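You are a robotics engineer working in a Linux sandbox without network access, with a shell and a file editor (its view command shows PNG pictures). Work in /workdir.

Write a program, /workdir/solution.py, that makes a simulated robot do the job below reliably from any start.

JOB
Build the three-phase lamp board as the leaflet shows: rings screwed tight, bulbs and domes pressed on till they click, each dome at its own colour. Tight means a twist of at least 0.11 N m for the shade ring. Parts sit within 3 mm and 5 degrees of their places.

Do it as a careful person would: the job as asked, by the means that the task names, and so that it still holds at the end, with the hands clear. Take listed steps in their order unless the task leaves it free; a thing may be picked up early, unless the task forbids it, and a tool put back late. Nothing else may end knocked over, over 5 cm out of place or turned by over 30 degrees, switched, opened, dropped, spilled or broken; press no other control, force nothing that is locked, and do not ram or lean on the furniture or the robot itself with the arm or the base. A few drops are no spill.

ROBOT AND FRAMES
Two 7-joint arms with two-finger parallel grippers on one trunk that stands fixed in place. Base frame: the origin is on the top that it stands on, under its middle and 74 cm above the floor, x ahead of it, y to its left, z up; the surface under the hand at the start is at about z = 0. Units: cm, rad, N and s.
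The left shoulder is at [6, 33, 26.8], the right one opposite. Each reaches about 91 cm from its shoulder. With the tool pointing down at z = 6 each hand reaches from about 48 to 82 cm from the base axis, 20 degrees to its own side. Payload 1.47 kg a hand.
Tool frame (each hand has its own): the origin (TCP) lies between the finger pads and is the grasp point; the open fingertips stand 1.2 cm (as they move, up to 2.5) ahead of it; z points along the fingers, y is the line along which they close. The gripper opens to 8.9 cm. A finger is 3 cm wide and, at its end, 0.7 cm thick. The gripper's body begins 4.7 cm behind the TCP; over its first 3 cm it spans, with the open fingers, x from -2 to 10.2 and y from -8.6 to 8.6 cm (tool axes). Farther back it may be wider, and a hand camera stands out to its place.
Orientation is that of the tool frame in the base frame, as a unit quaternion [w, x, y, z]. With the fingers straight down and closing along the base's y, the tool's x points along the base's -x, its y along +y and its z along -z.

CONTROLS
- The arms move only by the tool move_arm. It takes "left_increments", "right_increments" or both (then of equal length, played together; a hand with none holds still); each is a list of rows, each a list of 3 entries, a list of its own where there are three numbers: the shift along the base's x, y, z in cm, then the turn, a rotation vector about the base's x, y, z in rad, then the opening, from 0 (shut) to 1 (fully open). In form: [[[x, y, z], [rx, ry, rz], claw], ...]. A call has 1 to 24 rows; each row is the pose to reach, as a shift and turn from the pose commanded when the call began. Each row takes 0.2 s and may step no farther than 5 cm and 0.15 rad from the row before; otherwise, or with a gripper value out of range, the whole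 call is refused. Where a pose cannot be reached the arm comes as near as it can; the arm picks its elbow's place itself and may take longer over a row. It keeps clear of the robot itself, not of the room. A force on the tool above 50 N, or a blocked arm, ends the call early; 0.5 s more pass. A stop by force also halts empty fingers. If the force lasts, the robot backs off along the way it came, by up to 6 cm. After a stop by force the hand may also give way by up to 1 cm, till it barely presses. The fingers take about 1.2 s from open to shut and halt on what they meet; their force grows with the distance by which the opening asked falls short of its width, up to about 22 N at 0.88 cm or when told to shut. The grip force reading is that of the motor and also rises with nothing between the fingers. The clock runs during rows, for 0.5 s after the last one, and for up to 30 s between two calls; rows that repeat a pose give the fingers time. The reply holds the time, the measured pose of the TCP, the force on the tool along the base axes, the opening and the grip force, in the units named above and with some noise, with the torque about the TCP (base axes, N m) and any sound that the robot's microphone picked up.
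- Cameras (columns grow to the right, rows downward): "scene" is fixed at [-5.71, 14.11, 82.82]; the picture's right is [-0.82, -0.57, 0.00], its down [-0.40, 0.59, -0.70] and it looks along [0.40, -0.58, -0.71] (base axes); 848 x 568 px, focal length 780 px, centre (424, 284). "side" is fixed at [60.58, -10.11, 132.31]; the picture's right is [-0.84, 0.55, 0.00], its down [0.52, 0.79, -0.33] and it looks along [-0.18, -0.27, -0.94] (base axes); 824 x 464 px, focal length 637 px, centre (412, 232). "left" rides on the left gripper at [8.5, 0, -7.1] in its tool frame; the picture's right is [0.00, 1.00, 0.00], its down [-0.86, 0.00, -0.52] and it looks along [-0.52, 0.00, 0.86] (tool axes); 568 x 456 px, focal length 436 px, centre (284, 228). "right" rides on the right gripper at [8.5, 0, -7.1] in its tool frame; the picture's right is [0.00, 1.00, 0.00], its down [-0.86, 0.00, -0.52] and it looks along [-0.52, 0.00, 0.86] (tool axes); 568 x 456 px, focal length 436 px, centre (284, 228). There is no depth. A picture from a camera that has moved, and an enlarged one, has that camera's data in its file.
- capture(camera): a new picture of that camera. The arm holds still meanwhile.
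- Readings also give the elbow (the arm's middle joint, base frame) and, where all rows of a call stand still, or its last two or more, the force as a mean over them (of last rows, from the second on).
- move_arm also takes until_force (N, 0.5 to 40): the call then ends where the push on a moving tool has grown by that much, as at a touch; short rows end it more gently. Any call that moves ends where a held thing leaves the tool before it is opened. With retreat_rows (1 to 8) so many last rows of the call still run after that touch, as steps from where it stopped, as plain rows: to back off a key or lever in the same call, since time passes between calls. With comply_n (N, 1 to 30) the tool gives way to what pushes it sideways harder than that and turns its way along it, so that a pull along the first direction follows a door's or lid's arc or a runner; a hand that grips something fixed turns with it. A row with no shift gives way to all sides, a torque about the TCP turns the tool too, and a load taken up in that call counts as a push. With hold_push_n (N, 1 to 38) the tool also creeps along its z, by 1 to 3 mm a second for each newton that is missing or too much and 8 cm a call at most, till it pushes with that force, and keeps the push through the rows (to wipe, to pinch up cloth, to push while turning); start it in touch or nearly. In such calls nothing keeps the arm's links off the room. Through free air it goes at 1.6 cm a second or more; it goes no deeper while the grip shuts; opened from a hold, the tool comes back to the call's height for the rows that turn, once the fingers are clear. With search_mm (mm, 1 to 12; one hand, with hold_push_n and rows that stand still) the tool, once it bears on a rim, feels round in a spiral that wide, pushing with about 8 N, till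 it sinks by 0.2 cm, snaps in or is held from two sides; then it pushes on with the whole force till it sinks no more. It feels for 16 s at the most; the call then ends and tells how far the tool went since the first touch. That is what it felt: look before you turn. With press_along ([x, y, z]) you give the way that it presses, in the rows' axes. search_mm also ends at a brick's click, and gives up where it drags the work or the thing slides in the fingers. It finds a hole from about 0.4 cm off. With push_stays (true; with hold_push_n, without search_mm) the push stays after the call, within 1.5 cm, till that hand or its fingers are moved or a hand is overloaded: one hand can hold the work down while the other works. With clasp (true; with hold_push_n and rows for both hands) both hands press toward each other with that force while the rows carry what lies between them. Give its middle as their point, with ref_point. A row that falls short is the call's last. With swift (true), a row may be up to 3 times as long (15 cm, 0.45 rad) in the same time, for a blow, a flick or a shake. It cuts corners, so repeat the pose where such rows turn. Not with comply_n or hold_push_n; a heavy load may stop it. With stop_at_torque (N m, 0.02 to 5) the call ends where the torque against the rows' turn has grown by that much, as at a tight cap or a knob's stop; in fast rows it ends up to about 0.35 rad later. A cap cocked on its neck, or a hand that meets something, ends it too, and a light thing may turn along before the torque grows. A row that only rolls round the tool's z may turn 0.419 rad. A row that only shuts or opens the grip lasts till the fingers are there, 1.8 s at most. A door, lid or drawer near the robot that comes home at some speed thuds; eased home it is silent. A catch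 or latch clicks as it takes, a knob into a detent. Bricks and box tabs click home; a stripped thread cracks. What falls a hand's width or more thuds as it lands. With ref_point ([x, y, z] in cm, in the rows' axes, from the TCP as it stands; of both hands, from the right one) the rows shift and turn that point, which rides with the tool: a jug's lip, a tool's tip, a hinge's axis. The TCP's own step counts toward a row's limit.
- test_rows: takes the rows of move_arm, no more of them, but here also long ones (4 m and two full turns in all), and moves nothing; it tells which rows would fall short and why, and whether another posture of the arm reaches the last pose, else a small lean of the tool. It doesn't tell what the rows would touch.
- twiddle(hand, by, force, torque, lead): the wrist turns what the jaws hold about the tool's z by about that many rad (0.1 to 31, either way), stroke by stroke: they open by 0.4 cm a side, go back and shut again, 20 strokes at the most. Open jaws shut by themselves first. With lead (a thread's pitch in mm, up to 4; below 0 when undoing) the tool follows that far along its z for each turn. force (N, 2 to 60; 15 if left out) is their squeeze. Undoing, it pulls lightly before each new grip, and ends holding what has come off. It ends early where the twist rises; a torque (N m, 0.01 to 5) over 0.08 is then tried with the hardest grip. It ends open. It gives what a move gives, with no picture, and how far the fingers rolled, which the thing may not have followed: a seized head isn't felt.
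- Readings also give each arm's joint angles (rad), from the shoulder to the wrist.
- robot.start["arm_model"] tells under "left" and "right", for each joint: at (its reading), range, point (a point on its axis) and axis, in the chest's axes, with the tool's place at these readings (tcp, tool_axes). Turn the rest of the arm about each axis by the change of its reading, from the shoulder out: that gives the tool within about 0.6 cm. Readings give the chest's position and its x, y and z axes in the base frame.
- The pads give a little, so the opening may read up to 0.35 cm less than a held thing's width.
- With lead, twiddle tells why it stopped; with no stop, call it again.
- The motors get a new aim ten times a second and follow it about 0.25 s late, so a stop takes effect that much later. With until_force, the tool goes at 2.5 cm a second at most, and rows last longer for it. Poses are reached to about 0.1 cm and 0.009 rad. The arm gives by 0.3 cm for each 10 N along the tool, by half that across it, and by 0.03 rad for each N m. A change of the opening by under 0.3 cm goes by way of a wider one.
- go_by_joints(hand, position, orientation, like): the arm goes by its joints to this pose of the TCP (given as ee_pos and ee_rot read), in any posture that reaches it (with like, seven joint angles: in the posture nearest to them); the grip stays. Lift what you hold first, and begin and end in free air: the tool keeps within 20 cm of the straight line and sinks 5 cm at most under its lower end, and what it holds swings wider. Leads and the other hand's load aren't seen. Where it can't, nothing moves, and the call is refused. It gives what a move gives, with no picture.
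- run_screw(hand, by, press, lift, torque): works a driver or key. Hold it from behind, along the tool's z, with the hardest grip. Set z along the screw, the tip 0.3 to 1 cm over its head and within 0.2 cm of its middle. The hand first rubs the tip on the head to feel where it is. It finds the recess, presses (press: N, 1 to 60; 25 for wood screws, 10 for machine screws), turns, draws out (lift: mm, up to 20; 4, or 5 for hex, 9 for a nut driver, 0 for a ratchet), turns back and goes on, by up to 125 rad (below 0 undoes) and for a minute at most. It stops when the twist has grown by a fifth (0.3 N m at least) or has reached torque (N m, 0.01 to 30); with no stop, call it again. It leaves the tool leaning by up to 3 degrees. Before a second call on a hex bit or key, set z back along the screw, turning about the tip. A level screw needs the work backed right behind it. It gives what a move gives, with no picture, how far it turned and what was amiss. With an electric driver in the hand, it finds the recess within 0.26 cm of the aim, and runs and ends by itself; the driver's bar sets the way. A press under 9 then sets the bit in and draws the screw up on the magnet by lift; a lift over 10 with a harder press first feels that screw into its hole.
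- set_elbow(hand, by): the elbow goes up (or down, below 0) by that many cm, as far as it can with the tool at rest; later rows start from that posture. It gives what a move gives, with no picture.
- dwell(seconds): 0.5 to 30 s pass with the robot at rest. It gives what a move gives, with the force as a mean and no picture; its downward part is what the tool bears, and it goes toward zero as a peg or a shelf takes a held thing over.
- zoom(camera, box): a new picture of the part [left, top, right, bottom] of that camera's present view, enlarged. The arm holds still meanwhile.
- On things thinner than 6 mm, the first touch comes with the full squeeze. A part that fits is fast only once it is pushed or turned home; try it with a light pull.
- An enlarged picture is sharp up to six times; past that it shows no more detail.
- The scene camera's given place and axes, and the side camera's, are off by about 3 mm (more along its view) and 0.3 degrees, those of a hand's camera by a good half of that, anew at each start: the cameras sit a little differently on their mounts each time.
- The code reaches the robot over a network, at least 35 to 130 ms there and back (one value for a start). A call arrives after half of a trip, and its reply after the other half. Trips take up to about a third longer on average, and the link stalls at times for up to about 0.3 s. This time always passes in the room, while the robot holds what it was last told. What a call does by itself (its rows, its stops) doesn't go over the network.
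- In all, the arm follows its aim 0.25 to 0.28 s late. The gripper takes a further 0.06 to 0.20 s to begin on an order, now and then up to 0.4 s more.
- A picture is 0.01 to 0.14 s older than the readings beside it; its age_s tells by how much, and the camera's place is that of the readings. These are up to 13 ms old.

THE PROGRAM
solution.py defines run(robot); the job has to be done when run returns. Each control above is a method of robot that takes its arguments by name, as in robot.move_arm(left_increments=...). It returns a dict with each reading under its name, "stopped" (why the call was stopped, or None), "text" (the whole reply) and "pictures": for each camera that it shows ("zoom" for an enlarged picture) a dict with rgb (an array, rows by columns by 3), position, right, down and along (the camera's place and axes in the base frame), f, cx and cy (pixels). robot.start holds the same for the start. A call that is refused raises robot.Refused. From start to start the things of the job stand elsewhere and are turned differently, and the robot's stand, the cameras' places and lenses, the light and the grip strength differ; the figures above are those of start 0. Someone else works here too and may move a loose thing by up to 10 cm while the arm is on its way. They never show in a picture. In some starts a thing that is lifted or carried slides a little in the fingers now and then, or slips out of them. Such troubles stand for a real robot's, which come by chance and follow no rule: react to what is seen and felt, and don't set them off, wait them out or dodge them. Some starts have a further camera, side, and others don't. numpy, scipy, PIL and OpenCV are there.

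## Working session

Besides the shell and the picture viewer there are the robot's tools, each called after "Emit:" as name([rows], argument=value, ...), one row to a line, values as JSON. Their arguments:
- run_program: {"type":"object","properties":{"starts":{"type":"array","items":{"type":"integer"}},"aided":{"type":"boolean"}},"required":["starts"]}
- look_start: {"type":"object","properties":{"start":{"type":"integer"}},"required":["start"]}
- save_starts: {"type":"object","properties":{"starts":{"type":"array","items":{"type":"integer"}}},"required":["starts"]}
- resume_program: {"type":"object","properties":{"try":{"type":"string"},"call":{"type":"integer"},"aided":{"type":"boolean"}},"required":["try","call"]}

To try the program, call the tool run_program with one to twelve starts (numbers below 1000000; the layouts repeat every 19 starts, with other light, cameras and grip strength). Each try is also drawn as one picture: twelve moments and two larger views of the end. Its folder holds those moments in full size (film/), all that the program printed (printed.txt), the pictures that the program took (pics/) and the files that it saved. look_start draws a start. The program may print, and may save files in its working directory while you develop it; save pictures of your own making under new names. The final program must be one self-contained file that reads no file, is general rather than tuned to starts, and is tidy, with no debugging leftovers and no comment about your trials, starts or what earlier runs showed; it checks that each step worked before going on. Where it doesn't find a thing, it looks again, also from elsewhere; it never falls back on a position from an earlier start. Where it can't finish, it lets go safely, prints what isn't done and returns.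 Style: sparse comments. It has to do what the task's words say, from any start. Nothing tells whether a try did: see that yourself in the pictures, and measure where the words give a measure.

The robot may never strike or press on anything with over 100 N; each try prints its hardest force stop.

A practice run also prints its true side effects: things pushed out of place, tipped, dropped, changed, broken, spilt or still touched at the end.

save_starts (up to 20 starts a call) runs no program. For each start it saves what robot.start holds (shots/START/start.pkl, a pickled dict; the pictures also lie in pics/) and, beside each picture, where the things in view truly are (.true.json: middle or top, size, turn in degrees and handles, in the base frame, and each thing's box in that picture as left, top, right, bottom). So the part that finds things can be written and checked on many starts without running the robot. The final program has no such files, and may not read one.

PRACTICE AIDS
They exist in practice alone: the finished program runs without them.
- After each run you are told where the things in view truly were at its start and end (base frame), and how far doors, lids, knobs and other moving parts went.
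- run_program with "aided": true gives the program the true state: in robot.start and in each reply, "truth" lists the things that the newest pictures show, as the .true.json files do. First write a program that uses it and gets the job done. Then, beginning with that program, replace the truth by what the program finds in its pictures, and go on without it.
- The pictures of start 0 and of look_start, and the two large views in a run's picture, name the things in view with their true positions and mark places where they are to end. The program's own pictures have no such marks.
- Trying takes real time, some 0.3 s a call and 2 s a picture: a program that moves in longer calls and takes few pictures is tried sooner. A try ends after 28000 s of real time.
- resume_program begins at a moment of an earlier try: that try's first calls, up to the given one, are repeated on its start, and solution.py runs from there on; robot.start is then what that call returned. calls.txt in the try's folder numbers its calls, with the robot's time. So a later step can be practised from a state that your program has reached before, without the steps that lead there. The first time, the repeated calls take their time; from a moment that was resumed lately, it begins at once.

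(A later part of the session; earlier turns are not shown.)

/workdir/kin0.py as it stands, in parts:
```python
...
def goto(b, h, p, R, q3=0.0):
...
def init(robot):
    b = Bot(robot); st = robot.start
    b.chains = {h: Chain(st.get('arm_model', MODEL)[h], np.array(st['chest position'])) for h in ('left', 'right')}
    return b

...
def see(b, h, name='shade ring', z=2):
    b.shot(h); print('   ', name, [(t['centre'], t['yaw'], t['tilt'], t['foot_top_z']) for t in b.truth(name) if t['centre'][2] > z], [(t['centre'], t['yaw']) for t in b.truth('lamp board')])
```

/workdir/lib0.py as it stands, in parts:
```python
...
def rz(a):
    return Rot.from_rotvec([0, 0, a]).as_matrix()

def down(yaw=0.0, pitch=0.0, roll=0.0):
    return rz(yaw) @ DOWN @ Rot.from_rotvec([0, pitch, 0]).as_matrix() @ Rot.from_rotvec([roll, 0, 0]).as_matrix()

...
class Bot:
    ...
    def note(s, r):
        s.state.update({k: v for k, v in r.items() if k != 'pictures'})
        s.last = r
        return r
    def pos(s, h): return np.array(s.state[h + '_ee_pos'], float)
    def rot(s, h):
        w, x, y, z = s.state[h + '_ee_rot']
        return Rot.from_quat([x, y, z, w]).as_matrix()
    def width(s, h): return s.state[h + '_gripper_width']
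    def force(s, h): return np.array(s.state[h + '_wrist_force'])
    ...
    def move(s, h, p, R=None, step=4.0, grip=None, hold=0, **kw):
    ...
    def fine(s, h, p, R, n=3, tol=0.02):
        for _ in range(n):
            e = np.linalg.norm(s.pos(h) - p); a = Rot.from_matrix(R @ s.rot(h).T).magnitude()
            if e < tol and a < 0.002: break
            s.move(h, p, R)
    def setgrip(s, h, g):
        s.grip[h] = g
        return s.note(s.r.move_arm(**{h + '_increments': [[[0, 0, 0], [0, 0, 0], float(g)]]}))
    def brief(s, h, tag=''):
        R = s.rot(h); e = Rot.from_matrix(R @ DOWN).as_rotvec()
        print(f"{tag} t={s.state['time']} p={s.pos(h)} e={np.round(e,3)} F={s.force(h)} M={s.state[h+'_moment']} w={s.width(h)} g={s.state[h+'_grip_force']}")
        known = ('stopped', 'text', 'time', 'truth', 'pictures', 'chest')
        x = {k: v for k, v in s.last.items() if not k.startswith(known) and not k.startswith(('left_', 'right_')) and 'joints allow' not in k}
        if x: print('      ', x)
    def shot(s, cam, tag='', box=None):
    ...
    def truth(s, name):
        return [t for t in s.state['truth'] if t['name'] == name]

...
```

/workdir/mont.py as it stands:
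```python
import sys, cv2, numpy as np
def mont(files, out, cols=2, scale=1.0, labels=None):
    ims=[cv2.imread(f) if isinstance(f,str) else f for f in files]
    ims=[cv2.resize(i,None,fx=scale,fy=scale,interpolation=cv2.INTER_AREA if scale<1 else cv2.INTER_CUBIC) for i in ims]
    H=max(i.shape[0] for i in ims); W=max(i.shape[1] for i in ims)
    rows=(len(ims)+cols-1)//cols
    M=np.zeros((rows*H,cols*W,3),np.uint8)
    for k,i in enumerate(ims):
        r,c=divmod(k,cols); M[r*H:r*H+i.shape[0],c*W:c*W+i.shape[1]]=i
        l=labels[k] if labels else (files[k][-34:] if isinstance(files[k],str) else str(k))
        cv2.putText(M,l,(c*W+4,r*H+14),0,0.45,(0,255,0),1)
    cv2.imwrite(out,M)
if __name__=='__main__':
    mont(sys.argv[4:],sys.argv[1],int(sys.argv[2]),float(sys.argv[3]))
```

```bash
cd /workdir; cat runs/014_start3/printed.txt
```

```text
goto left [ 43.2 -22.2  22. ] q [ 0.98  0.76  0.    0.97  0.    1.41 -2.16] got [ 0.96  0.76  0.04  0.97 -0.03  1.41 -2.15] err [ 0.05 -0.04  0.15] 157.1 None
at bulb t=160.7 p=[ 43.34 -22.2    4.79] e=[0.    0.002 0.002] F=[ 0.7 -0.2  0.1] M=[0.01, 0.0, 0.0] w=4.0 g=0.0
grip t=162.1 p=[ 43.32 -22.19   4.77] e=[0.002 0.002 0.   ] F=[-0.6  0.  -0.1] M=[-0.01, 0.02, 0.02] w=2.11 g=27.9
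over t=167.3 p=[ 35.18 -16.55  12.54] e=[0.004 0.    0.   ] F=[-0.3  0.3 -0.8] M=[0.0, -0.02, -0.01] w=2.11 g=28.4
    push-in bulb [([35.1, -16.5, 10.1], 180.0, 0, [7.8, 12.4])] [([34.8, -22.6, 3.5], -94.0)]
down0 t=168.9 p=[ 35.12 -16.68  12.31] e=[-0.002 -0.006  0.   ] F=[ 0.2 -0.2 -0.4] M=[-0.01, 0.01, 0.02] w=2.11 g=27.4
    push-in bulb [([35.0, -16.7, 9.8], 180.0, 0, [7.5, 12.2])] [([34.8, -22.6, 3.5], -94.0)]
down1 t=170.4 p=[ 35.2  -16.67  11.97] e=[0.    0.002 0.   ] F=[0.3 0.4 0.3] M=[0.01, 0.01, -0.01] w=2.11 g=27.9
    push-in bulb [([35.1, -16.7, 9.5], 180.0, 0, [7.2, 11.9])] [([34.8, -22.6, 3.5], -94.0)]
down2 t=171.9 p=[ 35.23 -16.6   11.68] e=[0.002 0.002 0.   ] F=[1.  0.8 0.2] M=[0.02, -0.02, 0.0] w=2.11 g=27.5
    push-in bulb [([35.1, -16.6, 9.2], 180.0, 0, [6.9, 11.5])] [([34.8, -22.6, 3.5], -94.0)]
down3 t=173.4 p=[ 35.19 -16.58  11.41] e=[-0.002 -0.004  0.   ] F=[ 1.7 -1.7 -0.5] M=[-0.05, -0.09, 0.01] w=2.11 g=27.2
    push-in bulb [([35.1, -16.6, 9.0], 180.0, 0, [6.6, 11.3])] [([34.8, -22.6, 3.5], -94.0)]
down4 t=175.0 p=[ 35.16 -16.61  11.1 ] e=[-0.002 -0.004  0.   ] F=[ 2.  -0.6 -0.1] M=[0.01, -0.11, 0.01] w=2.11 g=28.1
    push-in bulb [([35.0, -16.6, 8.6], 180.0, 0, [6.3, 11.0])] [([34.7, -22.6, 3.5], -94.0)]
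down5 t=176.5 p=[ 35.13 -16.61  10.71] e=[0.    0.004 0.   ] F=[ 1.1 -0.6 -0.1] M=[-0.02, -0.01, 0.02] w=2.11 g=28.2
    push-in bulb [([35.0, -16.6, 8.3], 180.0, 0, [5.9, 10.6])] [([34.7, -22.6, 3.5], -93.0)]
down6 t=178.0 p=[ 35.15 -16.64  10.6 ] e=[0.    0.004 0.   ] F=[ 0.2 -0.4  2.5] M=[0.01, 0.01, -0.03] w=2.11 g=28.0
    push-in bulb [([35.0, -16.6, 8.1], 180.0, 0, [5.8, 10.5])] [([34.7, -22.6, 3.5], -93.0)]
down7 t=179.5 p=[ 35.15 -16.6   10.49] e=[0.    0.002 0.002] F=[-0.2  1.1  5.5] M=[0.0, -0.01, 0.0] w=2.11 g=28.1
       {'heard': 'snap'}
    push-in bulb [([35.0, -16.6, 8.0], 180.0, 0, [5.7, 10.4])] [([34.7, -22.6, 3.5], -93.0)]
down8 t=181.0 p=[ 35.13 -16.59  10.49] e=[-0.002 -0.006  0.002] F=[-1.   3.7 11.5] M=[0.22, 0.12, 0.0] w=2.11 g=28.3
    push-in bulb [([35.0, -16.6, 8.0], 180.0, 0, [5.7, 10.4])] [([34.7, -22.6, 3.5], -93.0)]
down9 t=182.5 p=[ 35.16 -16.62  10.49] e=[ 0.002  0.002 -0.006] F=[-3.9  7.2 16.6] M=[0.21, 0.06, -0.01] w=2.11 g=28.0
    push-in bulb [([35.0, -16.6, 8.0], 179.0, 0, [5.7, 10.4])] [([34.7, -22.6, 3.5], -93.0)]
down10 t=184.0 p=[ 35.24 -16.8   10.49] e=[-0.002 -0.002  0.002] F=[-3.9  6.6 21.3] M=[0.23, 0.12, 0.07] w=2.11 g=28.0
    push-in bulb [([35.1, -16.8, 8.0], 179.0, 0, [5.7, 10.4])] [([34.8, -22.8, 3.5], -93.0)]
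down11 t=185.5 p=[ 35.25 -16.82  10.49] e=[-0.002 -0.002  0.002] F=[-5.6 10.3 26.3] M=[0.27, 0.17, 0.02] w=2.11 g=27.9
    push-in bulb [([35.1, -16.8, 8.0], 179.0, 0, [5.7, 10.4])] [([34.8, -22.8, 3.5], -93.0)]
down12 t=187.0 p=[ 35.26 -16.79  10.43] e=[-0.004 -0.004  0.002] F=[-4.9  9.2 26.4] M=[0.3, 0.13, 0.01] w=2.11 g=27.1
    push-in bulb [([35.1, -16.8, 8.0], 179.0, 0, [5.7, 10.4])] [([34.8, -22.8, 3.5], -93.0)]
down13 t=188.5 p=[ 35.34 -16.82  10.04] e=[ 0.    -0.004 -0.006] F=[-3.2  7.2 26.4] M=[0.16, 0.14, -0.03] w=2.11 g=27.8
    push-in bulb [([35.1, -16.8, 8.0], 179.0, 0, [5.7, 10.4])] [([34.8, -22.8, 3.5], -93.0)]
    push-in bulb [([35.1, -16.7, 8.0], 179.0, 0, [5.7, 10.4])] [([34.7, -22.7, 3.5], -93.0)]
```

```bash
cd /workdir; tail -4 runs/014_start3/calls.txt; cat > exp.py <<'EOF'
def st(b,h,name,z=4):
    b.shot('scene'); print('   ',name,[(t['centre'], t['yaw'], t['tilt'], t['foot_top_z']) for t in b.truth(name) if t['centre'][2] > z], [(t['centre'], t['yaw']) for t in b.truth('lamp board')])
def rel(b,h,d,n=1,hold=1,**kw):
    rows=[[[float(x)*i/n for x in d],[0,0,0],b.grip[h]] for i in range(1,n+1)]
    return b.note(b.r.move_arm(**{h+'_increments':rows+[rows[-1]]*hold},**kw))
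def run(robot):
    b = init(robot); h = 'left'
    b.grip['right'] = 1; b.grip[h]=0.45
    R=down(0.0)
    P=np.array([40.2,8.6,0]); H=np.array([35.05,-16.7,0])
    b.setgrip(h,0.6)
    goto(b,h,P+[0,0,22],R); b.move(h,P+[0,0,10],R); b.fine(h,P+[0,0,10],R,1); b.shot(h,'dome_over'); b.move(h,P+[0,0,4.0],R,step=2); b.brief(h,'at dome')
    b.setgrip(h,0); b.brief(h,'grip'); b.shot(h,'dome_grip'); 
    b.move(h,P+[0,0,17],R); b.move(h,H+[0,0,17],R); b.move(h,H+[0,0,15.2],R); b.fine(h,H+[0,0,15.2],R,2); b.brief(h,'over'); b.shot(h,'dome_above'); see(b,h,'red lamp dome',5)
    for k in range(30):
        r=rel(b,h,[0,0,-0.6 if k<5 else -0.3],3); b.brief(h,f'down{k}'); see(b,h,'red lamp dome',5)
        if b.force(h)[2]>20: break
    b.shot(h,'dome_in')
    b.setgrip(h,0.55); b.move(h,H+[0,0,18],R); st(b,h,'red lamp dome'); b.shot(h,'dome_done')
    # repeatability
    for k in range(6):
        rel(b,h,[0,0,0],1); b.brief(h,'still')
    for k in range(4):
        rel(b,h,[0,0,2],2); b.brief(h,'up'); rel(b,h,[0,0,-2],2); b.brief(h,'dn')
    for k in range(3):
        rel(b,h,[1,0,0],2); b.brief(h,'x+'); rel(b,h,[-1,0,0],2); b.brief(h,'x-')
    for k in range(8):
        rel(b,h,[0.05,0,0],1); b.brief(h,'x+.05')
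    for k in range(8):
        rel(b,h,[0,0.05,0],1); b.brief(h,'y+.05')
EOF
cat lib0.py kin0.py exp.py > solution.py
```

```text
154 190.8 s move_arm
155 192.5 s move_arm
156 192.6 s capture
157 192.7 s capture
```

Emit:
resume_program(try="014_start3", call=155, aided=true)

```text
start 3: the program ran to its end; ended at 279 s after 96 calls; force stops 0; side effects: none; picture: runs/015_start3/film.png
truly, at the start (base frame, cm): lamp board middle [35.1, -22.0, 3.5], turned -94.0 degrees; front plate middle [19.7, -18.5, 1.4], turned -87.0 degrees; guard bow middle [34.2, -40.5, 6.6], turned -10.0 degrees; shade ring middle [12.5, -7.6, 0.6], turned -9.0 degrees; push-in bulb middle [50.7, -12.7, 2.3], turned -117.0 degrees; red lamp dome middle [40.2, 8.6, 2.9], turned 128.0 degrees; shade ring middle [28.1, -1.8, 0.6], turned 53.0 degrees; push-in bulb middle [50.5, -18.1, 2.3], turned -95.0 degrees; yellow lamp dome middle [55.0, 8.1, 2.9], turned -153.0 degrees; shade ring middle [46.1, 1.2, 0.6], turned -117.0 degrees; push-in bulb middle [43.2, -22.2, 2.3], turned 180.0 degrees; blue lamp dome middle [22.3, 5.1, 2.9], turned -99.0 degrees; guard stand middle [34.2, -40.5, 1.8], turned -10.0 degrees; lamp board leaflet middle [63.4, -19.5, 13.3], turned -90.0 degrees; bulb block middle [45.6, -17.3, 0.7], turned -85.0 degrees; fan regulator middle [45.0, 24.3, 2.0], turned -90.0 degrees
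truly, at the end (base frame, cm): lamp board middle [34.7, -22.7, 3.5], turned -93.0 degrees; front plate middle [34.6, -22.6, 4.2], turned -93.0 degrees; guard bow middle [34.2, -40.5, 6.6], turned -10.0 degrees; shade ring middle [12.5, -7.6, 0.6], turned -9.0 degrees; push-in bulb middle [50.7, -12.7, 2.3], turned -117.0 degrees; red lamp dome middle [35.0, -16.7, 8.6], turned 132.0 degrees; shade ring middle [35.0, -16.7, 5.0], turned 60.0 degrees; push-in bulb middle [50.5, -18.1, 2.3], turned -95.0 degrees; yellow lamp dome middle [55.0, 8.1, 2.9], turned -153.0 degrees; shade ring middle [46.1, 1.2, 0.6], turned -117.0 degrees; blue lamp dome middle [22.3, 5.1, 2.9], turned -99.0 degrees; bulb block middle [45.6, -17.3, 0.7], turned -85.0 degrees; plate rest middle [19.7, -18.5, 0.6], turned -87.0 degrees; guard stand middle [34.2, -40.5, 1.8], turned -10.0 degrees; lamp board leaflet middle [63.4, -19.5, 13.3], turned -90.0 degrees; fuse holder middle [35.5, 17.0, 0.9], turned -87.0 degrees
g=0.1
x+ t=256.7 p=[ 35.86 -16.49  16.5 ] e=[ 0.002 -0.002  0.002] F=[-0.4  0.1 -0.5] M=[0.02, 0.0, -0.02] w=4.9 g=0.1
x- t=257.9 p=[ 34.97 -16.49  16.59] e=[ 0.004 -0.002  0.002] F=[ 0.4 -0.3  0.5] M=[0.03, 0.02, 0.03] w=4.9 g=0.0
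x+ t=259.1 p=[ 35.98 -16.51  16.61] e=[ 0.002 -0.002  0.002] F=[0.  0.1 0.8] M=[0.04, 0.01, 0.01] w=4.9 g=0.0
x- t=260.4 p=[ 34.94 -16.53  16.68] e=[ 0.004 -0.002  0.002] F=[-0.3  0.3  0.7] M=[-0.01, 0.0, 0.0] w=4.9 g=0.1
x+ t=261.6 p=[ 35.93 -16.63  16.66] e=[ 0.004 -0.002  0.002] F=[ 0.2 -0.4  0. ] M=[-0.03, -0.02, -0.06] w=4.9 g=0.0
x- t=262.8 p=[ 34.91 -16.54  16.52] e=[0.002 0.002 0.006] F=[ 0.1  0.5 -0.5] M=[0.01, 0.02, -0.02] w=4.9 g=0.0
x+.05 t=263.8 p=[ 34.93 -16.55  16.52] e=[0.002 0.002 0.006] F=[ 0.2 -1.1  0.7] M=[-0.02, -0.03, -0.02] w=4.9 g=0.1
x+.05 t=264.8 p=[ 34.93 -16.55  16.52] e=[0.002 0.002 0.006] F=[ 0.3 -0.1  0. ] M=[0.02, -0.01, 0.01] w=4.9 g=0.1
x+.05 t=265.8 p=[ 34.93 -16.55  16.52] e=[0.002 0.002 0.006] F=[-0.3 -0.3  0.4] M=[-0.01, 0.01, 0.0] w=4.9 g=0.0
x+.05 t=266.8 p=[ 35.03 -16.6   16.5 ] e=[0.002 0.002 0.006] F=[-0.1  0.1  0.5] M=[0.0, -0.01, 0.02] w=4.9 g=0.0
x+.05 t=267.8 p=[ 35.13 -16.62  16.51] e=[0.002 0.002 0.006] F=[-0.4 -0.5 -0.2] M=[0.02, 0.03, 0.0] w=4.9 g=0.2
x+.05 t=268.8 p=[ 35.23 -16.66  16.52] e=[0.002 0.    0.006] F=[-0.5  0.3 -0.3] M=[-0.03, -0.01, -0.03] w=4.9 g=0.0
x+.05 t=269.8 p=[ 35.22 -16.66  16.51] e=[0.002 0.002 0.006] F=[-0.2  0.  -0.6] M=[0.02, -0.01, 0.02] w=4.9 g=0.1
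x+.05 t=270.8 p=[ 35.22 -16.65  16.51] e=[0.002 0.002 0.006] F=[ 0.2  0.2 -0.3] M=[0.0, -0.04, 0.01] w=4.9 g=0.1
y+.05 t=271.9 p=[ 35.23 -16.55  16.5 ] e=[0.002 0.002 0.006] F=[-0.5  0.2  0.5] M=[0.01, 0.03, 0.02] w=4.9 g=0.0
y+.05 t=272.9 p=[ 35.25 -16.46  16.47] e=[0.002 0.002 0.006] F=[0.3 0.4 0. ] M=[0.01, 0.01, -0.01] w=4.9 g=0.0
y+.05 t=273.9 p=[ 35.25 -16.45  16.61] e=[0.002 0.    0.006] F=[ 0.8  0.5 -0.4] M=[0.01, -0.01, 0.02] w=4.9 g=0.1
y+.05 t=274.9 p=[ 35.25 -16.44  16.59] e=[0.002 0.002 0.006] F=[0.9 0.2 0.1] M=[-0.03, 0.01, -0.02] w=4.9 g=0.0
y+.05 t=275.9 p=[ 35.29 -16.35  16.56] e=[0.002 0.002 0.006] F=[-0.4  0.6  0.1] M=[0.03, -0.01, 0.04] w=4.9 g=0.1
y+.05 t=276.9 p=[ 35.33 -16.27  16.61] e=[0.002 0.002 0.006] F=[ 0.3  0.5 -0.1] M=[0.01, 0.02, -0.01] w=4.9 g=0.1
y+.05 t=277.9 p=[ 35.32 -16.27  16.61] e=[0.002 0.002 0.006] F=[-0.9  1.1  0. ] M=[-0.02, -0.02, -0.01] w=4.9 g=0.1
y+.05 t=278.9 p=[ 35.35 -16.16  16.57] e=[0.002 0.002 0.006] F=[ 0.9  0.  -0.3] M=[0.02, -0.01, 0.01] w=4.9 g=0.0
```

```bash
cd /workdir; head -50 runs/015_start3/printed.txt
```

```text
goto left [40.2  8.6 22. ] q [ 0.62 -0.15  0.    2.23 -0.    1.06 -2.52] got [ 0.66 -0.15 -0.04  2.23 -0.01  1.06 -2.52] err [ 0.01  0.01 -0.01] 194.5 None
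at dome t=198.1 p=[40.27  8.63  3.96] e=[-0.002 -0.004 -0.002] F=[ 0.1 -0.8  0.3] M=[0.02, 0.02, 0.0] w=5.32 g=0.1
grip t=199.5 p=[40.26  8.64  3.98] e=[-0.002 -0.006 -0.002] F=[-0.1  0.   0.5] M=[0.04, -0.02, 0.01] w=3.31 g=27.7
over t=205.4 p=[ 35.06 -16.64  15.2 ] e=[-0.01  -0.004 -0.002] F=[ 0.4 -0.5  0.5] M=[0.0, -0.03, -0.01] w=3.31 g=27.4
    red lamp dome [([35.0, -16.6, 14.1], 128.0, 0, [11.2, 16.9])] [([34.7, -22.7, 3.5], -93.0)]
down0 t=207.1 p=[ 35.03 -16.56  14.53] e=[-0.008 -0.004 -0.002] F=[-0.2 -0.6 -0.8] M=[-0.02, 0.02, -0.01] w=3.31 g=27.7
    red lamp dome [([35.0, -16.6, 13.4], 128.0, 0, [10.5, 16.3])] [([34.7, -22.7, 3.5], -93.0)]
down1 t=208.6 p=[ 35.02 -16.43  14.07] e=[-0.008 -0.004 -0.002] F=[ 1.   0.8 -0.2] M=[0.01, 0.01, -0.01] w=3.31 g=28.4
    red lamp dome [([35.0, -16.5, 12.9], 128.0, 0, [10.1, 15.8])] [([34.7, -22.7, 3.5], -93.0)]
down2 t=210.1 p=[ 35.   -16.57  13.34] e=[-0.008 -0.004 -0.002] F=[ 0.   0.  -0.9] M=[0.0, 0.0, 0.01] w=3.31 g=27.5
    red lamp dome [([34.9, -16.6, 12.2], 128.0, 0, [9.3, 15.1])] [([34.7, -22.7, 3.5], -93.0)]
down3 t=211.6 p=[ 35.05 -16.5   12.68] e=[-0.01  -0.004 -0.002] F=[-0.2 -0.4  0.1] M=[-0.02, 0.03, 0.0] w=3.31 g=28.0
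    red lamp dome [([35.0, -16.5, 11.5], 128.0, 0, [8.7, 14.4])] [([34.7, -22.7, 3.5], -93.0)]
down4 t=213.1 p=[ 35.02 -16.51  12.13] e=[-0.01  -0.004 -0.002] F=[ 0.6 -1.3 -0.5] M=[0.0, -0.01, 0.01] w=3.31 g=27.6
    red lamp dome [([35.0, -16.5, 11.0], 128.0, 0, [8.1, 13.9])] [([34.7, -22.7, 3.5], -93.0)]
down5 t=214.6 p=[ 35.02 -16.52  11.81] e=[-0.008 -0.004 -0.002] F=[-0.3 -0.5 -0.7] M=[0.01, -0.05, 0.0] w=3.31 g=28.1
    red lamp dome [([35.0, -16.5, 10.7], 128.0, 0, [7.8, 13.5])] [([34.7, -22.7, 3.5], -93.0)]
down6 t=216.1 p=[ 34.96 -16.52  11.6 ] e=[-0.012 -0.006 -0.002] F=[ 1.6 -1.5  0.6] M=[-0.02, -0.07, 0.01] w=3.31 g=27.6
    red lamp dome [([34.9, -16.6, 10.5], 128.0, 0, [7.6, 13.3])] [([34.7, -22.7, 3.5], -93.0)]
down7 t=217.6 p=[ 35.   -16.51  11.32] e=[-0.01  -0.004 -0.002] F=[ 0.7 -1.6  0.4] M=[-0.03, -0.02, -0.05] w=3.31 g=27.8
    red lamp dome [([34.9, -16.5, 10.2], 128.0, 0, [7.3, 13.0])] [([34.7, -22.7, 3.5], -93.0)]
down8 t=219.1 p=[ 35.   -16.49  10.99] e=[-0.012 -0.004 -0.002] F=[ 0.  -2.6  0. ] M=[-0.04, 0.03, 0.0] w=3.31 g=28.2
    red lamp dome [([35.0, -16.5, 9.9], 128.0, 0, [7.0, 12.7])] [([34.7, -22.7, 3.5], -93.0)]
down9 t=220.6 p=[ 35.02 -16.51  10.99] e=[-0.01  -0.006 -0.002] F=[-1.3  1.6  5.2] M=[0.04, -0.01, -0.02] w=3.31 g=27.6
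    red lamp dome [([35.0, -16.5, 9.8], 128.0, 0, [7.0, 12.7])] [([34.7, -22.7, 3.5], -93.0)]
down10 t=222.1 p=[ 35.07 -16.53  10.99] e=[-0.012 -0.006 -0.002] F=[-2.5  2.6  8.8] M=[0.04, 0.05, 0.03] w=3.31 g=27.7
    red lamp dome [([35.0, -16.6, 9.8], 128.0, 1, [7.0, 12.7])] [([34.7, -22.7, 3.5], -93.0)]
down11 t=223.6 p=[ 35.02 -16.48  10.08] e=[-0.008 -0.006 -0.002] F=[ 0.2  0.5 -0.5] M=[-0.01, 0.0, -0.02] w=3.31 g=27.9
    red lamp dome [([35.0, -16.5, 8.9], 128.0, 0, [6.1, 11.8])] [([34.6, -22.5, 3.5], -93.0)]
down12 t=225.4 p=[ 35.   -16.54   9.83] e=[-0.008 -0.004 -0.002] F=[-0.6  2.  -1.3] M=[0.12, 0.01, 0.0] w=3.31 g=28.8
    red lamp dome [([34.9, -16.5, 8.7], 128.0, 0, [5.8, 11.6])] [([34.6, -22.5, 3.5], -93.0)]
down13 t=226.9 p=[ 35.01 -16.54   9.71] e=[-0.004 -0.004 -0.002] F=[-0.7  3.4  2.8] M=[0.16, 0.03, -0.04] w=3.31 g=27.8
       {'heard': 'snap'}
    red lamp dome [([35.0, -16.5, 8.6], 128.0, 0, [5.7, 11.4])] [([34.7, -22.5, 3.5], -93.0)]
down14 t=228.4 p=[ 35.01 -16.54   9.71] e=[-0.004 -0.004 -0.004] F=[-2.3  4.6  6.6] M=[0.31, 0.11, -0.06] w=3.31 g=27.4
    red lamp dome [([35.0, -16.5, 8.6], 128.0, 0, [5.7, 11.4])] [([34.7, -22.5, 3.5], -93.0)]
down15 t=229.9 p=[ 35.06 -16.62   9.72] e=[-0.008 -0.006 -0.004] F=[-2.2  4.6 12.8] M=[0.27, 0.13, -0.05] w=3.31 g=27.8
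    red lamp dome [([35.0, -16.6, 8.6], 128.0, 0, [5.7, 11.4])] [([34.7, -22.6, 3.5], -93.0)]
down16 t=231.4 p=[ 35.06 -16.62   9.71] e=[-0.008 -0.006 -0.004] F=[-3.8  8.3 17.7] M=[0.36, 0.17, -0.06] w=3.31 g=27.9
    red lamp dome [([35.0, -16.6, 8.6], 128.0, 0, [5.7, 11.4])] [([34.7, -22.6, 3.5], -93.0)]
down17 t=232.9 p=[ 35.11 -16.66   9.62] e=[-0.008 -0.008 -0.004] F=[-5.1  9.4 19.8] M=[0.35, 0.09, -0.06] w=3.31 g=27.5
    red lamp dome [([35.0, -16.7, 8.6], 129.0, 0, [5.7, 11.4])] [([34.7, -22.7, 3.5], -93.0)]
down18 t=234.4 p=[ 35.22 -16.66   9.14] e=[-0.01  -0.008 -0.002] F=[-2.5  7.9 19.5] M=[0.34, 0.15, -0.06] w=3.28 g=27.7
    red lamp dome [([35.0, -16.7, 8.6], 132.0, 0, [5.7, 11.4])] [([34.7, -22.7, 3.5], -93.0)]
down19 t=235.9 p=[ 35.22 -16.67   9.14] e=[-0.01  -0.008 -0.004] F=[-5.4  8.1 22.5] M=[0.4, 0.17, -0.02] w=3.28 g=27.8
    red lamp dome [([35.0, -16.7, 8.6], 132.0, 0, [5.7, 11.4])] [([34.7, -22.7, 3.5], -93.0)]
    red lamp dome [([35.0, -16.7, 8.6], 132.0, 0, [5.7, 11.4])] [([34.7, -22.7, 3.5], -93.0)]
still t=240.8 p=[ 34.93 -16.55  16.57] e=[ 0.004 -0.002  0.002] F=[-0.6  0.6 -0.2] M=[-0.01, 0.0, 0.0] w=4.9 g=0.0
still t=241.8 p=[ 34.93 -16.55  16.58] e=[ 0.004 -0.002  0.002] F=[-0.9  0.5 -0.5] M=[-0.02, -0.01, -0.03] w=4.9 g=0.0
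still t=242.8 p=[ 34.93 -16.55  16.58] e=[ 0.004 -0.002  0.002] F=[-0.3  0.2 -0.3] M=[-0.03, 0.02, -0.01] w=4.9 g=0.0
```

```bash
cd /workdir; tail -2 runs/015_start3/calls.txt; cat > exp.py <<'EOF'
def st(b,h,name,z=4):
    b.shot('scene'); print('   ',name,[(t['centre'], t['yaw'], t['tilt'], t['foot_top_z']) for t in b.truth(name) if t['centre'][2] > z], [(t['centre'], t['yaw']) for t in b.truth('lamp board')], [(t['centre'], t['yaw']) for t in b.truth('guard stand')])
def rel(b,h,d,n=1,hold=1,**kw):
    rows=[[[float(x)*i/n for x in d],[0,0,0],b.grip[h]] for i in range(1,n+1)]
    return b.note(b.r.move_arm(**{h+'_increments':rows+[rows[-1]]*hold},**kw))
def run(robot):
    b = init(robot); h = 'right'
    b.grip['right'] = 1; b.grip['left']=0.55
    b.move('left',b.pos('left')+[0,0,15]); goto(b,'left',np.array([40,25,35.]),down(1.5))
    R=down(np.radians(170))
    P=np.array([34.2,-40.5,0]); H=np.array([34.68,-22.68,0])
    b.setgrip(h,0.4)
    goto(b,h,P+[0,0,28],R); b.shot(h,'bow_high'); b.move(h,P+[0,0,18],R); b.fine(h,P+[0,0,18],R,1); b.shot(h,'bow_over'); b.move(h,P+[0,0,13.5],R,step=2); b.brief(h,'at bow')
    b.setgrip(h,0); b.brief(h,'grip'); b.shot(h,'bow_grip'); b.shot('scene','s_bow_grip'); st(b,h,'guard bow')
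    for k in range(5):
        rel(b,h,[0,0,1],2); b.brief(h,'up'); st(b,h,'guard bow')
    b.move(h,P+[0,0,27],R); b.shot(h,'bow_up'); b.shot('scene','s_bow_up'); st(b,h,'guard bow')
    R=down(np.radians(87))
    b.move(h,H+[0,0,27],R); b.move(h,H+[0,0,19],R); b.fine(h,H+[0,0,18.2],R,2); b.brief(h,'over'); b.shot(h,'bow_above'); b.shot('scene','s_bow_above'); st(b,h,'guard bow')
    for k in range(20):
        r=rel(b,h,[0,0,-0.3],2); b.brief(h,f'down{k}'); st(b,h,'guard bow')
        if b.force(h)[2]>8: break
    b.shot(h,'bow_in'); b.shot('scene','s_bow_in')
EOF
cat lib0.py kin0.py exp.py > solution.py
```

```text
250 277.9 s move_arm
251 278.9 s move_arm
```

Emit:
resume_program(try="015_start3", call=251, aided=true)

```text
start 3: the program ran to its end; ended at 312 s after 44 calls; force stops 0; side effects: pl guard is still touched; picture: runs/016_start3/film.png
truly, at the start (base frame, cm): lamp board middle [35.1, -22.0, 3.5], turned -94.0 degrees; front plate middle [19.7, -18.5, 1.4], turned -87.0 degrees; guard bow middle [34.2, -40.5, 6.6], turned -10.0 degrees; shade ring middle [12.5, -7.6, 0.6], turned -9.0 degrees; push-in bulb middle [50.7, -12.7, 2.3], turned -117.0 degrees; red lamp dome middle [40.2, 8.6, 2.9], turned 128.0 degrees; shade ring middle [28.1, -1.8, 0.6], turned 53.0 degrees; push-in bulb middle [50.5, -18.1, 2.3], turned -95.0 degrees; yellow lamp dome middle [55.0, 8.1, 2.9], turned -153.0 degrees; shade ring middle [46.1, 1.2, 0.6], turned -117.0 degrees; push-in bulb middle [43.2, -22.2, 2.3], turned 180.0 degrees; blue lamp dome middle [22.3, 5.1, 2.9], turned -99.0 degrees; guard stand middle [34.2, -40.5, 1.8], turned -10.0 degrees; lamp board leaflet middle [63.4, -19.5, 13.3], turned -90.0 degrees; bulb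 block middle [45.6, -17.3, 0.7], turned -85.0 degrees; fan regulator middle [45.0, 24.3, 2.0], turned -90.0 degrees
truly, at the end (base frame, cm): lamp board middle [34.7, -22.6, 3.5], turned -93.0 degrees; front plate middle [34.6, -22.6, 4.2], turned -93.0 degrees; guard bow middle [35.4, -22.7, 10.5], turned -93.0 degrees; shade ring middle [12.5, -7.6, 0.6], turned -9.0 degrees; push-in bulb middle [50.7, -12.7, 2.3], turned -117.0 degrees; red lamp dome middle [35.0, -16.6, 8.6], turned 132.0 degrees; shade ring middle [35.0, -16.6, 5.0], turned 60.0 degrees; push-in bulb middle [50.5, -18.1, 2.3], turned -95.0 degrees; yellow lamp dome middle [55.0, 8.1, 2.9], turned -153.0 degrees; shade ring middle [46.1, 1.2, 0.6], turned -117.0 degrees; push-in bulb middle [35.0, -16.6, 8.0], turned 179.0 degrees; blue lamp dome middle [22.3, 5.1, 2.9], turned -99.0 degrees; bulb block middle [45.6, -17.3, 0.7], turned -85.0 degrees; plate rest middle [19.7, -18.5, 0.6], turned -87.0 degrees; guard stand middle [34.3, -40.5, 1.8], turned -10.0 degrees; lamp board leaflet middle [63.4, -19.5, 13.3], turned -90.0 degrees
, 1.8], -10.0)]
up t=293.8 p=[ 34.14 -40.52  14.35] e=[0.006 0.009 2.959] F=[-0.6  0.  -0.4] M=[-0.02, 0.05, -0.01] w=1.4 g=27.8
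    guard bow [([34.3, -40.5, 7.3], -10.0, 0, [1.2, 13.5])] [([34.7, -22.6, 3.5], -93.0)] [([34.3, -40.5, 1.8], -10.0)]
up t=295.1 p=[ 34.15 -40.52  15.5 ] e=[0.003 0.009 2.959] F=[-0.2 -1.  -0.9] M=[0.03, 0.03, 0.01] w=1.4 g=27.5
    guard bow [([34.3, -40.5, 8.5], -10.0, 0, [2.3, 14.6])] [([34.7, -22.6, 3.5], -93.0)] [([34.3, -40.5, 1.8], -10.0)]
up t=296.4 p=[ 34.12 -40.58  16.52] e=[0.    0.009 2.959] F=[ 0.8  0.3 -0.7] M=[0.01, -0.01, 0.01] w=1.4 g=27.6
    guard bow [([34.3, -40.6, 9.5], -10.0, 0, [3.3, 15.6])] [([34.7, -22.6, 3.5], -93.0)] [([34.3, -40.5, 1.8], -10.0)]
up t=297.7 p=[ 34.2  -40.48  17.48] e=[0.003 0.009 2.959] F=[-0.2 -0.4 -0.8] M=[-0.02, 0.0, -0.02] w=1.35 g=28.2
    guard bow [([34.3, -40.5, 10.4], -10.0, 0, [4.3, 16.6])] [([34.7, -22.6, 3.5], -93.0)] [([34.3, -40.5, 1.8], -10.0)]
up t=299.0 p=[ 34.12 -40.44  18.61] e=[0.003 0.009 2.959] F=[ 0.   0.2 -0.7] M=[-0.01, 0.04, 0.04] w=1.35 g=28.3
    guard bow [([34.3, -40.5, 11.5], -10.0, 0, [5.4, 17.7])] [([34.7, -22.6, 3.5], -93.0)] [([34.3, -40.5, 1.8], -10.0)]
    guard bow [([34.3, -40.4, 19.5], -10.0, 1, [13.3, 25.7])] [([34.7, -22.6, 3.5], -93.0)] [([34.3, -40.5, 1.8], -10.0)]
over t=306.5 p=[ 34.69 -22.65  18.1 ] e=[ 0.004 -0.004  1.518] F=[-0.3 -0.1 -1.2] M=[0.01, -0.03, 0.04] w=1.35 g=27.4
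    guard bow [([35.2, -22.8, 11.0], -93.0, 6, [4.8, 17.3])] [([34.7, -22.6, 3.5], -93.0)] [([34.3, -40.5, 1.8], -10.0)]
down0 t=308.0 p=[ 34.84 -22.56  17.8 ] e=[ 0.004 -0.004  1.518] F=[-0.7 -0.1 -0.8] M=[-0.03, -0.02, 0.03] w=1.35 g=28.2
    guard bow [([35.3, -22.7, 10.7], -93.0, 6, [4.5, 17.0])] [([34.7, -22.6, 3.5], -93.0)] [([34.3, -40.5, 1.8], -10.0)]
down1 t=309.4 p=[ 34.82 -22.51  17.62] e=[-0.002 -0.002  1.518] F=[ 0.7 -0.6  2.1] M=[-0.04, -0.09, -0.01] w=1.35 g=27.9
    guard bow [([35.4, -22.7, 10.5], -93.0, 6, [4.3, 16.7])] [([34.7, -22.6, 3.5], -93.0)] [([34.3, -40.5, 1.8], -10.0)]
down2 t=310.7 p=[ 34.87 -22.5   17.61] e=[0.    0.    1.518] F=[-1.3 -1.9  7.3] M=[0.0, 0.09, 0.01] w=1.35 g=28.0
    guard bow [([35.4, -22.7, 10.5], -93.0, 6, [4.3, 16.7])] [([34.7, -22.6, 3.5], -93.0)] [([34.3, -40.5, 1.8], -10.0)]
down3 t=312.0 p=[ 34.86 -22.49  17.6 ] e=[-0.004 -0.004  1.518] F=[-1.2 -1.7 14.8] M=[-0.06, 0.01, -0.03] w=1.35 g=27.9
    guard bow [([35.4, -22.7, 10.5], -93.0, 6, [4.3, 16.7])] [([34.7, -22.6, 3.5], -93.0)] [([34.3, -40.5, 1.8], -10.0)]
```

```bash
cd /workdir; head -60 runs/016_start3/printed.txt; python3 mont.py v/m1.png 3 0.8 runs/016_start3/{bow_high,bow_over,bow_grip,bow_up,bow_above,bow_in}.png
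```

```text
goto left [40. 25. 35.] q [ 0.23 -0.43  0.    2.11 -0.    1.47 -1.41] got [ 0.24 -0.44 -0.01  2.11 -0.    1.46 -1.4 ] err [ 0.03  0.05 -0.02] 281.9 None
goto right [ 34.2 -40.5  28. ] q [-0.26 -0.65  0.    2.46 -0.    1.33 -0.09] got [-0.25 -0.65 -0.01  2.46 -0.    1.33 -0.08] err [-0.01  0.01 -0.04] 287.4 None
at bow t=290.8 p=[ 34.1  -40.53  13.58] e=[0.003 0.009 2.959] F=[-0.4 -0.5 -0.1] M=[0.02, 0.02, 0.04] w=3.57 g=0.0
grip t=292.2 p=[ 34.1  -40.53  13.58] e=[0.003 0.009 2.961] F=[0.5 0.4 0.9] M=[-0.04, 0.0, 0.05] w=1.4 g=27.8
    guard bow [([34.2, -40.5, 6.6], -10.0, 0, [0.4, 12.7])] [([34.7, -22.6, 3.5], -93.0)] [([34.2, -40.5, 1.8], -10.0)]
up t=293.8 p=[ 34.14 -40.52  14.35] e=[0.006 0.009 2.959] F=[-0.6  0.  -0.4] M=[-0.02, 0.05, -0.01] w=1.4 g=27.8
    guard bow [([34.3, -40.5, 7.3], -10.0, 0, [1.2, 13.5])] [([34.7, -22.6, 3.5], -93.0)] [([34.3, -40.5, 1.8], -10.0)]
up t=295.1 p=[ 34.15 -40.52  15.5 ] e=[0.003 0.009 2.959] F=[-0.2 -1.  -0.9] M=[0.03, 0.03, 0.01] w=1.4 g=27.5
    guard bow [([34.3, -40.5, 8.5], -10.0, 0, [2.3, 14.6])] [([34.7, -22.6, 3.5], -93.0)] [([34.3, -40.5, 1.8], -10.0)]
up t=296.4 p=[ 34.12 -40.58  16.52] e=[0.    0.009 2.959] F=[ 0.8  0.3 -0.7] M=[0.01, -0.01, 0.01] w=1.4 g=27.6
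    guard bow [([34.3, -40.6, 9.5], -10.0, 0, [3.3, 15.6])] [([34.7, -22.6, 3.5], -93.0)] [([34.3, -40.5, 1.8], -10.0)]
up t=297.7 p=[ 34.2  -40.48  17.48] e=[0.003 0.009 2.959] F=[-0.2 -0.4 -0.8] M=[-0.02, 0.0, -0.02] w=1.35 g=28.2
    guard bow [([34.3, -40.5, 10.4], -10.0, 0, [4.3, 16.6])] [([34.7, -22.6, 3.5], -93.0)] [([34.3, -40.5, 1.8], -10.0)]
up t=299.0 p=[ 34.12 -40.44  18.61] e=[0.003 0.009 2.959] F=[ 0.   0.2 -0.7] M=[-0.01, 0.04, 0.04] w=1.35 g=28.3
    guard bow [([34.3, -40.5, 11.5], -10.0, 0, [5.4, 17.7])] [([34.7, -22.6, 3.5], -93.0)] [([34.3, -40.5, 1.8], -10.0)]
    guard bow [([34.3, -40.4, 19.5], -10.0, 1, [13.3, 25.7])] [([34.7, -22.6, 3.5], -93.0)] [([34.3, -40.5, 1.8], -10.0)]
over t=306.5 p=[ 34.69 -22.65  18.1 ] e=[ 0.004 -0.004  1.518] F=[-0.3 -0.1 -1.2] M=[0.01, -0.03, 0.04] w=1.35 g=27.4
    guard bow [([35.2, -22.8, 11.0], -93.0, 6, [4.8, 17.3])] [([34.7, -22.6, 3.5], -93.0)] [([34.3, -40.5, 1.8], -10.0)]
down0 t=308.0 p=[ 34.84 -22.56  17.8 ] e=[ 0.004 -0.004  1.518] F=[-0.7 -0.1 -0.8] M=[-0.03, -0.02, 0.03] w=1.35 g=28.2
    guard bow [([35.3, -22.7, 10.7], -93.0, 6, [4.5, 17.0])] [([34.7, -22.6, 3.5], -93.0)] [([34.3, -40.5, 1.8], -10.0)]
down1 t=309.4 p=[ 34.82 -22.51  17.62] e=[-0.002 -0.002  1.518] F=[ 0.7 -0.6  2.1] M=[-0.04, -0.09, -0.01] w=1.35 g=27.9
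    guard bow [([35.4, -22.7, 10.5], -93.0, 6, [4.3, 16.7])] [([34.7, -22.6, 3.5], -93.0)] [([34.3, -40.5, 1.8], -10.0)]
down2 t=310.7 p=[ 34.87 -22.5   17.61] e=[0.    0.    1.518] F=[-1.3 -1.9  7.3] M=[0.0, 0.09, 0.01] w=1.35 g=28.0
    guard bow [([35.4, -22.7, 10.5], -93.0, 6, [4.3, 16.7])] [([34.7, -22.6, 3.5], -93.0)] [([34.3, -40.5, 1.8], -10.0)]
down3 t=312.0 p=[ 34.86 -22.49  17.6 ] e=[-0.004 -0.004  1.518] F=[-1.2 -1.7 14.8] M=[-0.06, 0.01, -0.03] w=1.35 g=27.9
    guard bow [([35.4, -22.7, 10.5], -93.0, 6, [4.3, 16.7])] [([34.7, -22.6, 3.5], -93.0)] [([34.3, -40.5, 1.8], -10.0)]
```

View /workdir/v/m1.png

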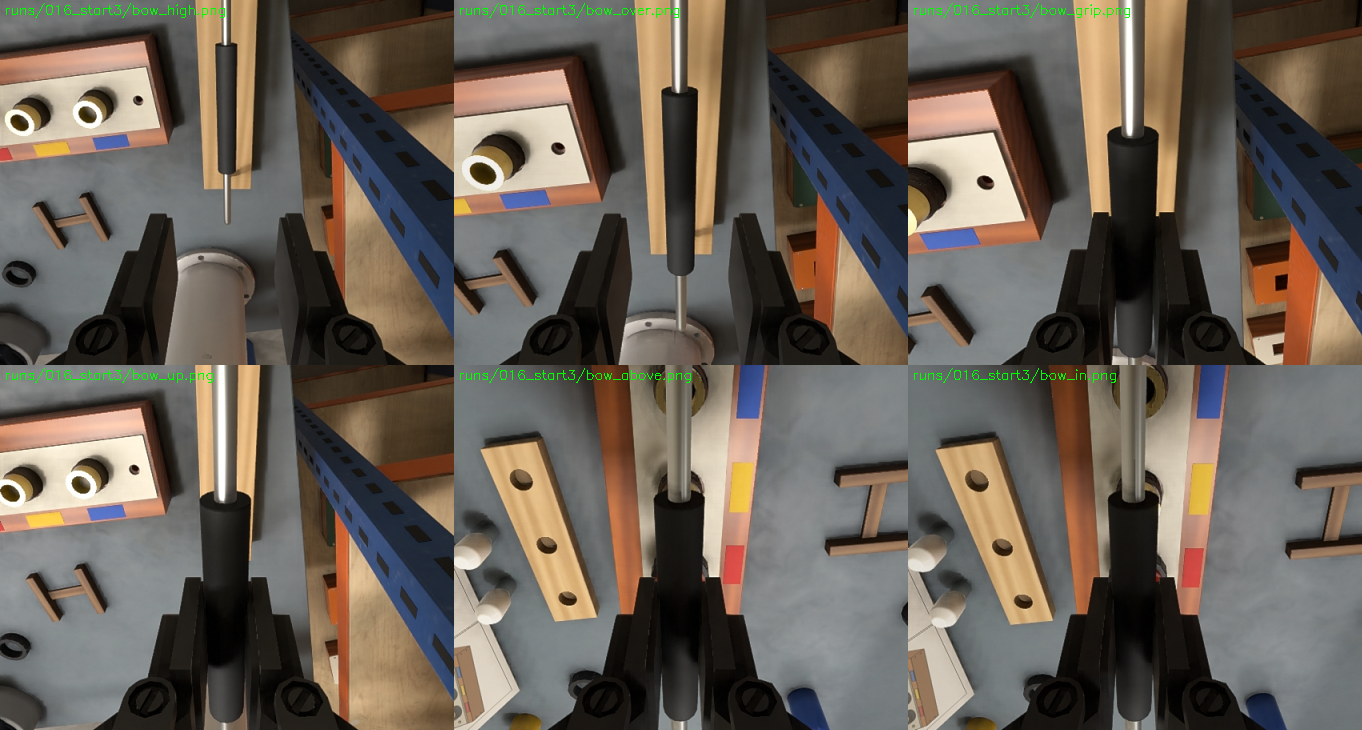

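```bash
cd /workdir; sed -n 250,275p runs/016_start3/calls.txt; cat > exp.py <<'EOF'
def st(b,h,name,z=4):
    b.shot(h); print('   ',name,[(t['centre'], t['yaw'], t['tilt'], t['foot_top_z']) for t in b.truth(name) if t['centre'][2] > z], b.pos(h), b.width(h))
def rel(b,h,d,n=1,hold=1,**kw):
    rows=[[[float(x)*i/n for x in d],[0,0,0],b.grip[h]] for i in range(1,n+1)]
    return b.note(b.r.move_arm(**{h+'_increments':rows+[rows[-1]]*hold},**kw))
def run(robot):
    b = init(robot); h = 'right'
    b.grip['right'] = 0; b.grip['left']=0.55
    b.shot(h,'z0',[200,110,368,245])
    rel(b,h,[0,0,5],3); st(b,h,'guard bow')
    for k in range(4):
        b.note(robot.dwell(seconds=5)); st(b,h,'guard bow')
    rel(b,h,[0,0,8],8); st(b,h,'guard bow')
    for k in range(3):
        b.note(robot.dwell(seconds=5)); st(b,h,'guard bow')
    for k in range(3):
        rel(b,h,[0,6,0],6); st(b,h,'guard bow')
    for k in range(3):
        b.move(h,b.pos(h),rz(-0.48)@b.rot(h)); st(b,h,'guard bow')
    for k in range(3):
        b.note(robot.dwell(seconds=5)); st(b,h,'guard bow')
    b.shot(h,'z1',[200,110,368,245])
    for k in range(3):
        rel(b,h,[8,0,0],2); st(b,h,'guard bow'); rel(b,h,[-8,0,0],2); st(b,h,'guard bow')
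    b.shot(h,'z2',[200,110,368,245])
EOF
cat lib0.py kin0.py exp.py > solution.py
```

```text
250 277.6 s move_arm
251 278.6 s move_arm
252 280.1 s move_arm
253 281.9 s go_by_joints
254 283.6 s move_arm
255 287.4 s go_by_joints
256 287.4 s capture
257 288.7 s move_arm
258 289.5 s move_arm
259 289.6 s capture
260 290.8 s move_arm
261 292.2 s move_arm
262 292.3 s capture
263 292.4 s capture
264 292.6 s capture
265 293.8 s move_arm
266 293.9 s capture
267 295.1 s move_arm
268 295.2 s capture
269 296.4 s move_arm
270 296.5 s capture
271 297.7 s move_arm
272 297.8 s capture
273 299.0 s move_arm
274 299.1 s capture
275 300.3 s move_arm
```

Emit:
resume_program(try="016_start3", call=261, aided=true)

```text
start 3: the program ran to its end; ended at 372 s after 51 calls; force stops 0; side effects: pl guard is still touched; picture: runs/017_start3/film.png
truly, at the start (base frame, cm): lamp board middle [35.1, -22.0, 3.5], turned -94.0 degrees; front plate middle [19.7, -18.5, 1.4], turned -87.0 degrees; guard bow middle [34.2, -40.5, 6.6], turned -10.0 degrees; shade ring middle [12.5, -7.6, 0.6], turned -9.0 degrees; push-in bulb middle [50.7, -12.7, 2.3], turned -117.0 degrees; red lamp dome middle [40.2, 8.6, 2.9], turned 128.0 degrees; shade ring middle [28.1, -1.8, 0.6], turned 53.0 degrees; push-in bulb middle [50.5, -18.1, 2.3], turned -95.0 degrees; yellow lamp dome middle [55.0, 8.1, 2.9], turned -153.0 degrees; shade ring middle [46.1, 1.2, 0.6], turned -117.0 degrees; push-in bulb middle [43.2, -22.2, 2.3], turned 180.0 degrees; blue lamp dome middle [22.3, 5.1, 2.9], turned -99.0 degrees; guard stand middle [34.2, -40.5, 1.8], turned -10.0 degrees; lamp board leaflet middle [63.4, -19.5, 13.3], turned -90.0 degrees; bulb block middle [45.6, -17.3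, 0.7], turned -85.0 degrees; fan regulator middle [45.0, 24.3, 2.0], turned -90.0 degrees
truly, at the end (base frame, cm): lamp board middle [34.7, -22.6, 3.5], turned -93.0 degrees; front plate middle [34.6, -22.6, 4.2], turned -93.0 degrees; guard bow middle [34.0, -22.7, 19.5], turned -93.0 degrees; shade ring middle [12.5, -7.6, 0.6], turned -9.0 degrees; push-in bulb middle [50.7, -12.7, 2.3], turned -117.0 degrees; red lamp dome middle [35.0, -16.6, 8.6], turned 132.0 degrees; shade ring middle [35.0, -16.6, 5.0], turned 60.0 degrees; push-in bulb middle [50.5, -18.1, 2.3], turned -95.0 degrees; yellow lamp dome middle [55.0, 8.1, 2.9], turned -153.0 degrees; shade ring middle [46.1, 1.2, 0.6], turned -117.0 degrees; blue lamp dome middle [22.3, 5.1, 2.9], turned -99.0 degrees; bulb block middle [45.6, -17.3, 0.7], turned -85.0 degrees; plate rest middle [19.7, -18.5, 0.6], turned -87.0 degrees; guard stand middle [34.3, -40.5, 1.8], turned -10.0 degrees; fan regulator middle [45.0, 24.3, 2.0], turned -90.0 degrees; lamp board leaflet middle [63.4, -19.5, 13.3], turned -90.0 degrees
    guard bow [([34.4, -40.6, 11.3], -10.0, 0, [5.2, 17.5])] [ 34.22 -40.57  18.39] 1.4
    guard bow [([34.4, -40.6, 11.3], -10.0, 0, [5.2, 17.5])] [ 34.22 -40.57  18.37] 1.37
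    guard bow [([34.4, -40.6, 11.3], -10.0, 0, [5.2, 17.5])] [ 34.22 -40.57  18.37] 1.37
    guard bow [([34.4, -40.6, 11.3], -10.0, 0, [5.2, 17.5])] [ 34.22 -40.57  18.37] 1.37
    guard bow [([34.4, -40.6, 11.3], -10.0, 0, [5.2, 17.5])] [ 34.22 -40.57  18.37] 1.37
    guard bow [([34.4, -40.5, 19.6], -10.0, 0, [13.4, 25.7])] [ 34.2  -40.49  26.61] 1.37
    guard bow [([34.4, -40.5, 19.6], -10.0, 0, [13.4, 25.7])] [ 34.2  -40.5   26.59] 1.37
    guard bow [([34.4, -40.5, 19.6], -10.0, 0, [13.4, 25.7])] [ 34.2  -40.5   26.59] 1.37
    guard bow [([34.4, -40.5, 19.6], -10.0, 0, [13.4, 25.7])] [ 34.2  -40.5   26.59] 1.37
    guard bow [([34.2, -34.5, 19.4], -10.0, 0, [13.3, 25.6])] [ 34.07 -34.47  26.47] 1.37
    guard bow [([34.3, -28.5, 19.5], -10.0, 0, [13.4, 25.7])] [ 34.15 -28.52  26.56] 1.37
    guard bow [([34.1, -22.6, 19.4], -10.0, 0, [13.3, 25.6])] [ 33.99 -22.61  26.45] 1.37
    guard bow [([34.3, -22.7, 19.3], -38.0, 1, [13.1, 25.6])] [ 34.08 -22.54  26.36] 1.37
    guard bow [([34.2, -22.7, 19.4], -65.0, 1, [13.2, 25.6])] [ 34.1  -22.52  26.44] 1.37
    guard bow [([34.1, -22.7, 19.5], -93.0, 1, [13.3, 25.8])] [ 34.06 -22.53  26.57] 1.37
    guard bow [([34.1, -22.7, 19.5], -92.0, 1, [13.3, 25.7])] [ 34.07 -22.53  26.57] 1.37
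    guard bow [([34.1, -22.7, 19.5], -93.0, 1, [13.3, 25.7])] [ 34.07 -22.53  26.57] 1.37
    guard bow [([34.1, -22.7, 19.5], -93.0, 1, [13.3, 25.7])] [ 34.07 -22.53  26.57] 1.37
    guard bow [([42.4, -22.6, 19.7], -92.0, 1, [13.5, 26.0])] [ 42.4  -22.42  26.78] 1.37
    guard bow [([34.5, -22.8, 19.5], -93.0, 1, [13.3, 25.6])] [ 34.49 -22.61  26.48] 1.37
    guard bow [([42.5, -22.8, 19.5], -93.0, 1, [13.3, 25.7])] [ 42.51 -22.65  26.53] 1.37
    guard bow [([34.4, -22.7, 19.6], -93.0, 1, [13.4, 25.8])] [ 34.35 -22.52  26.58] 1.37
    guard bow [([42.2, -22.7, 19.8], -93.0, 1, [13.6, 26.0])] [ 42.13 -22.48  26.85] 1.37
    guard bow [([34.0, -22.7, 19.6], -93.0, 1, [13.4, 25.7])] [ 33.9  -22.54  26.59] 1.37
```

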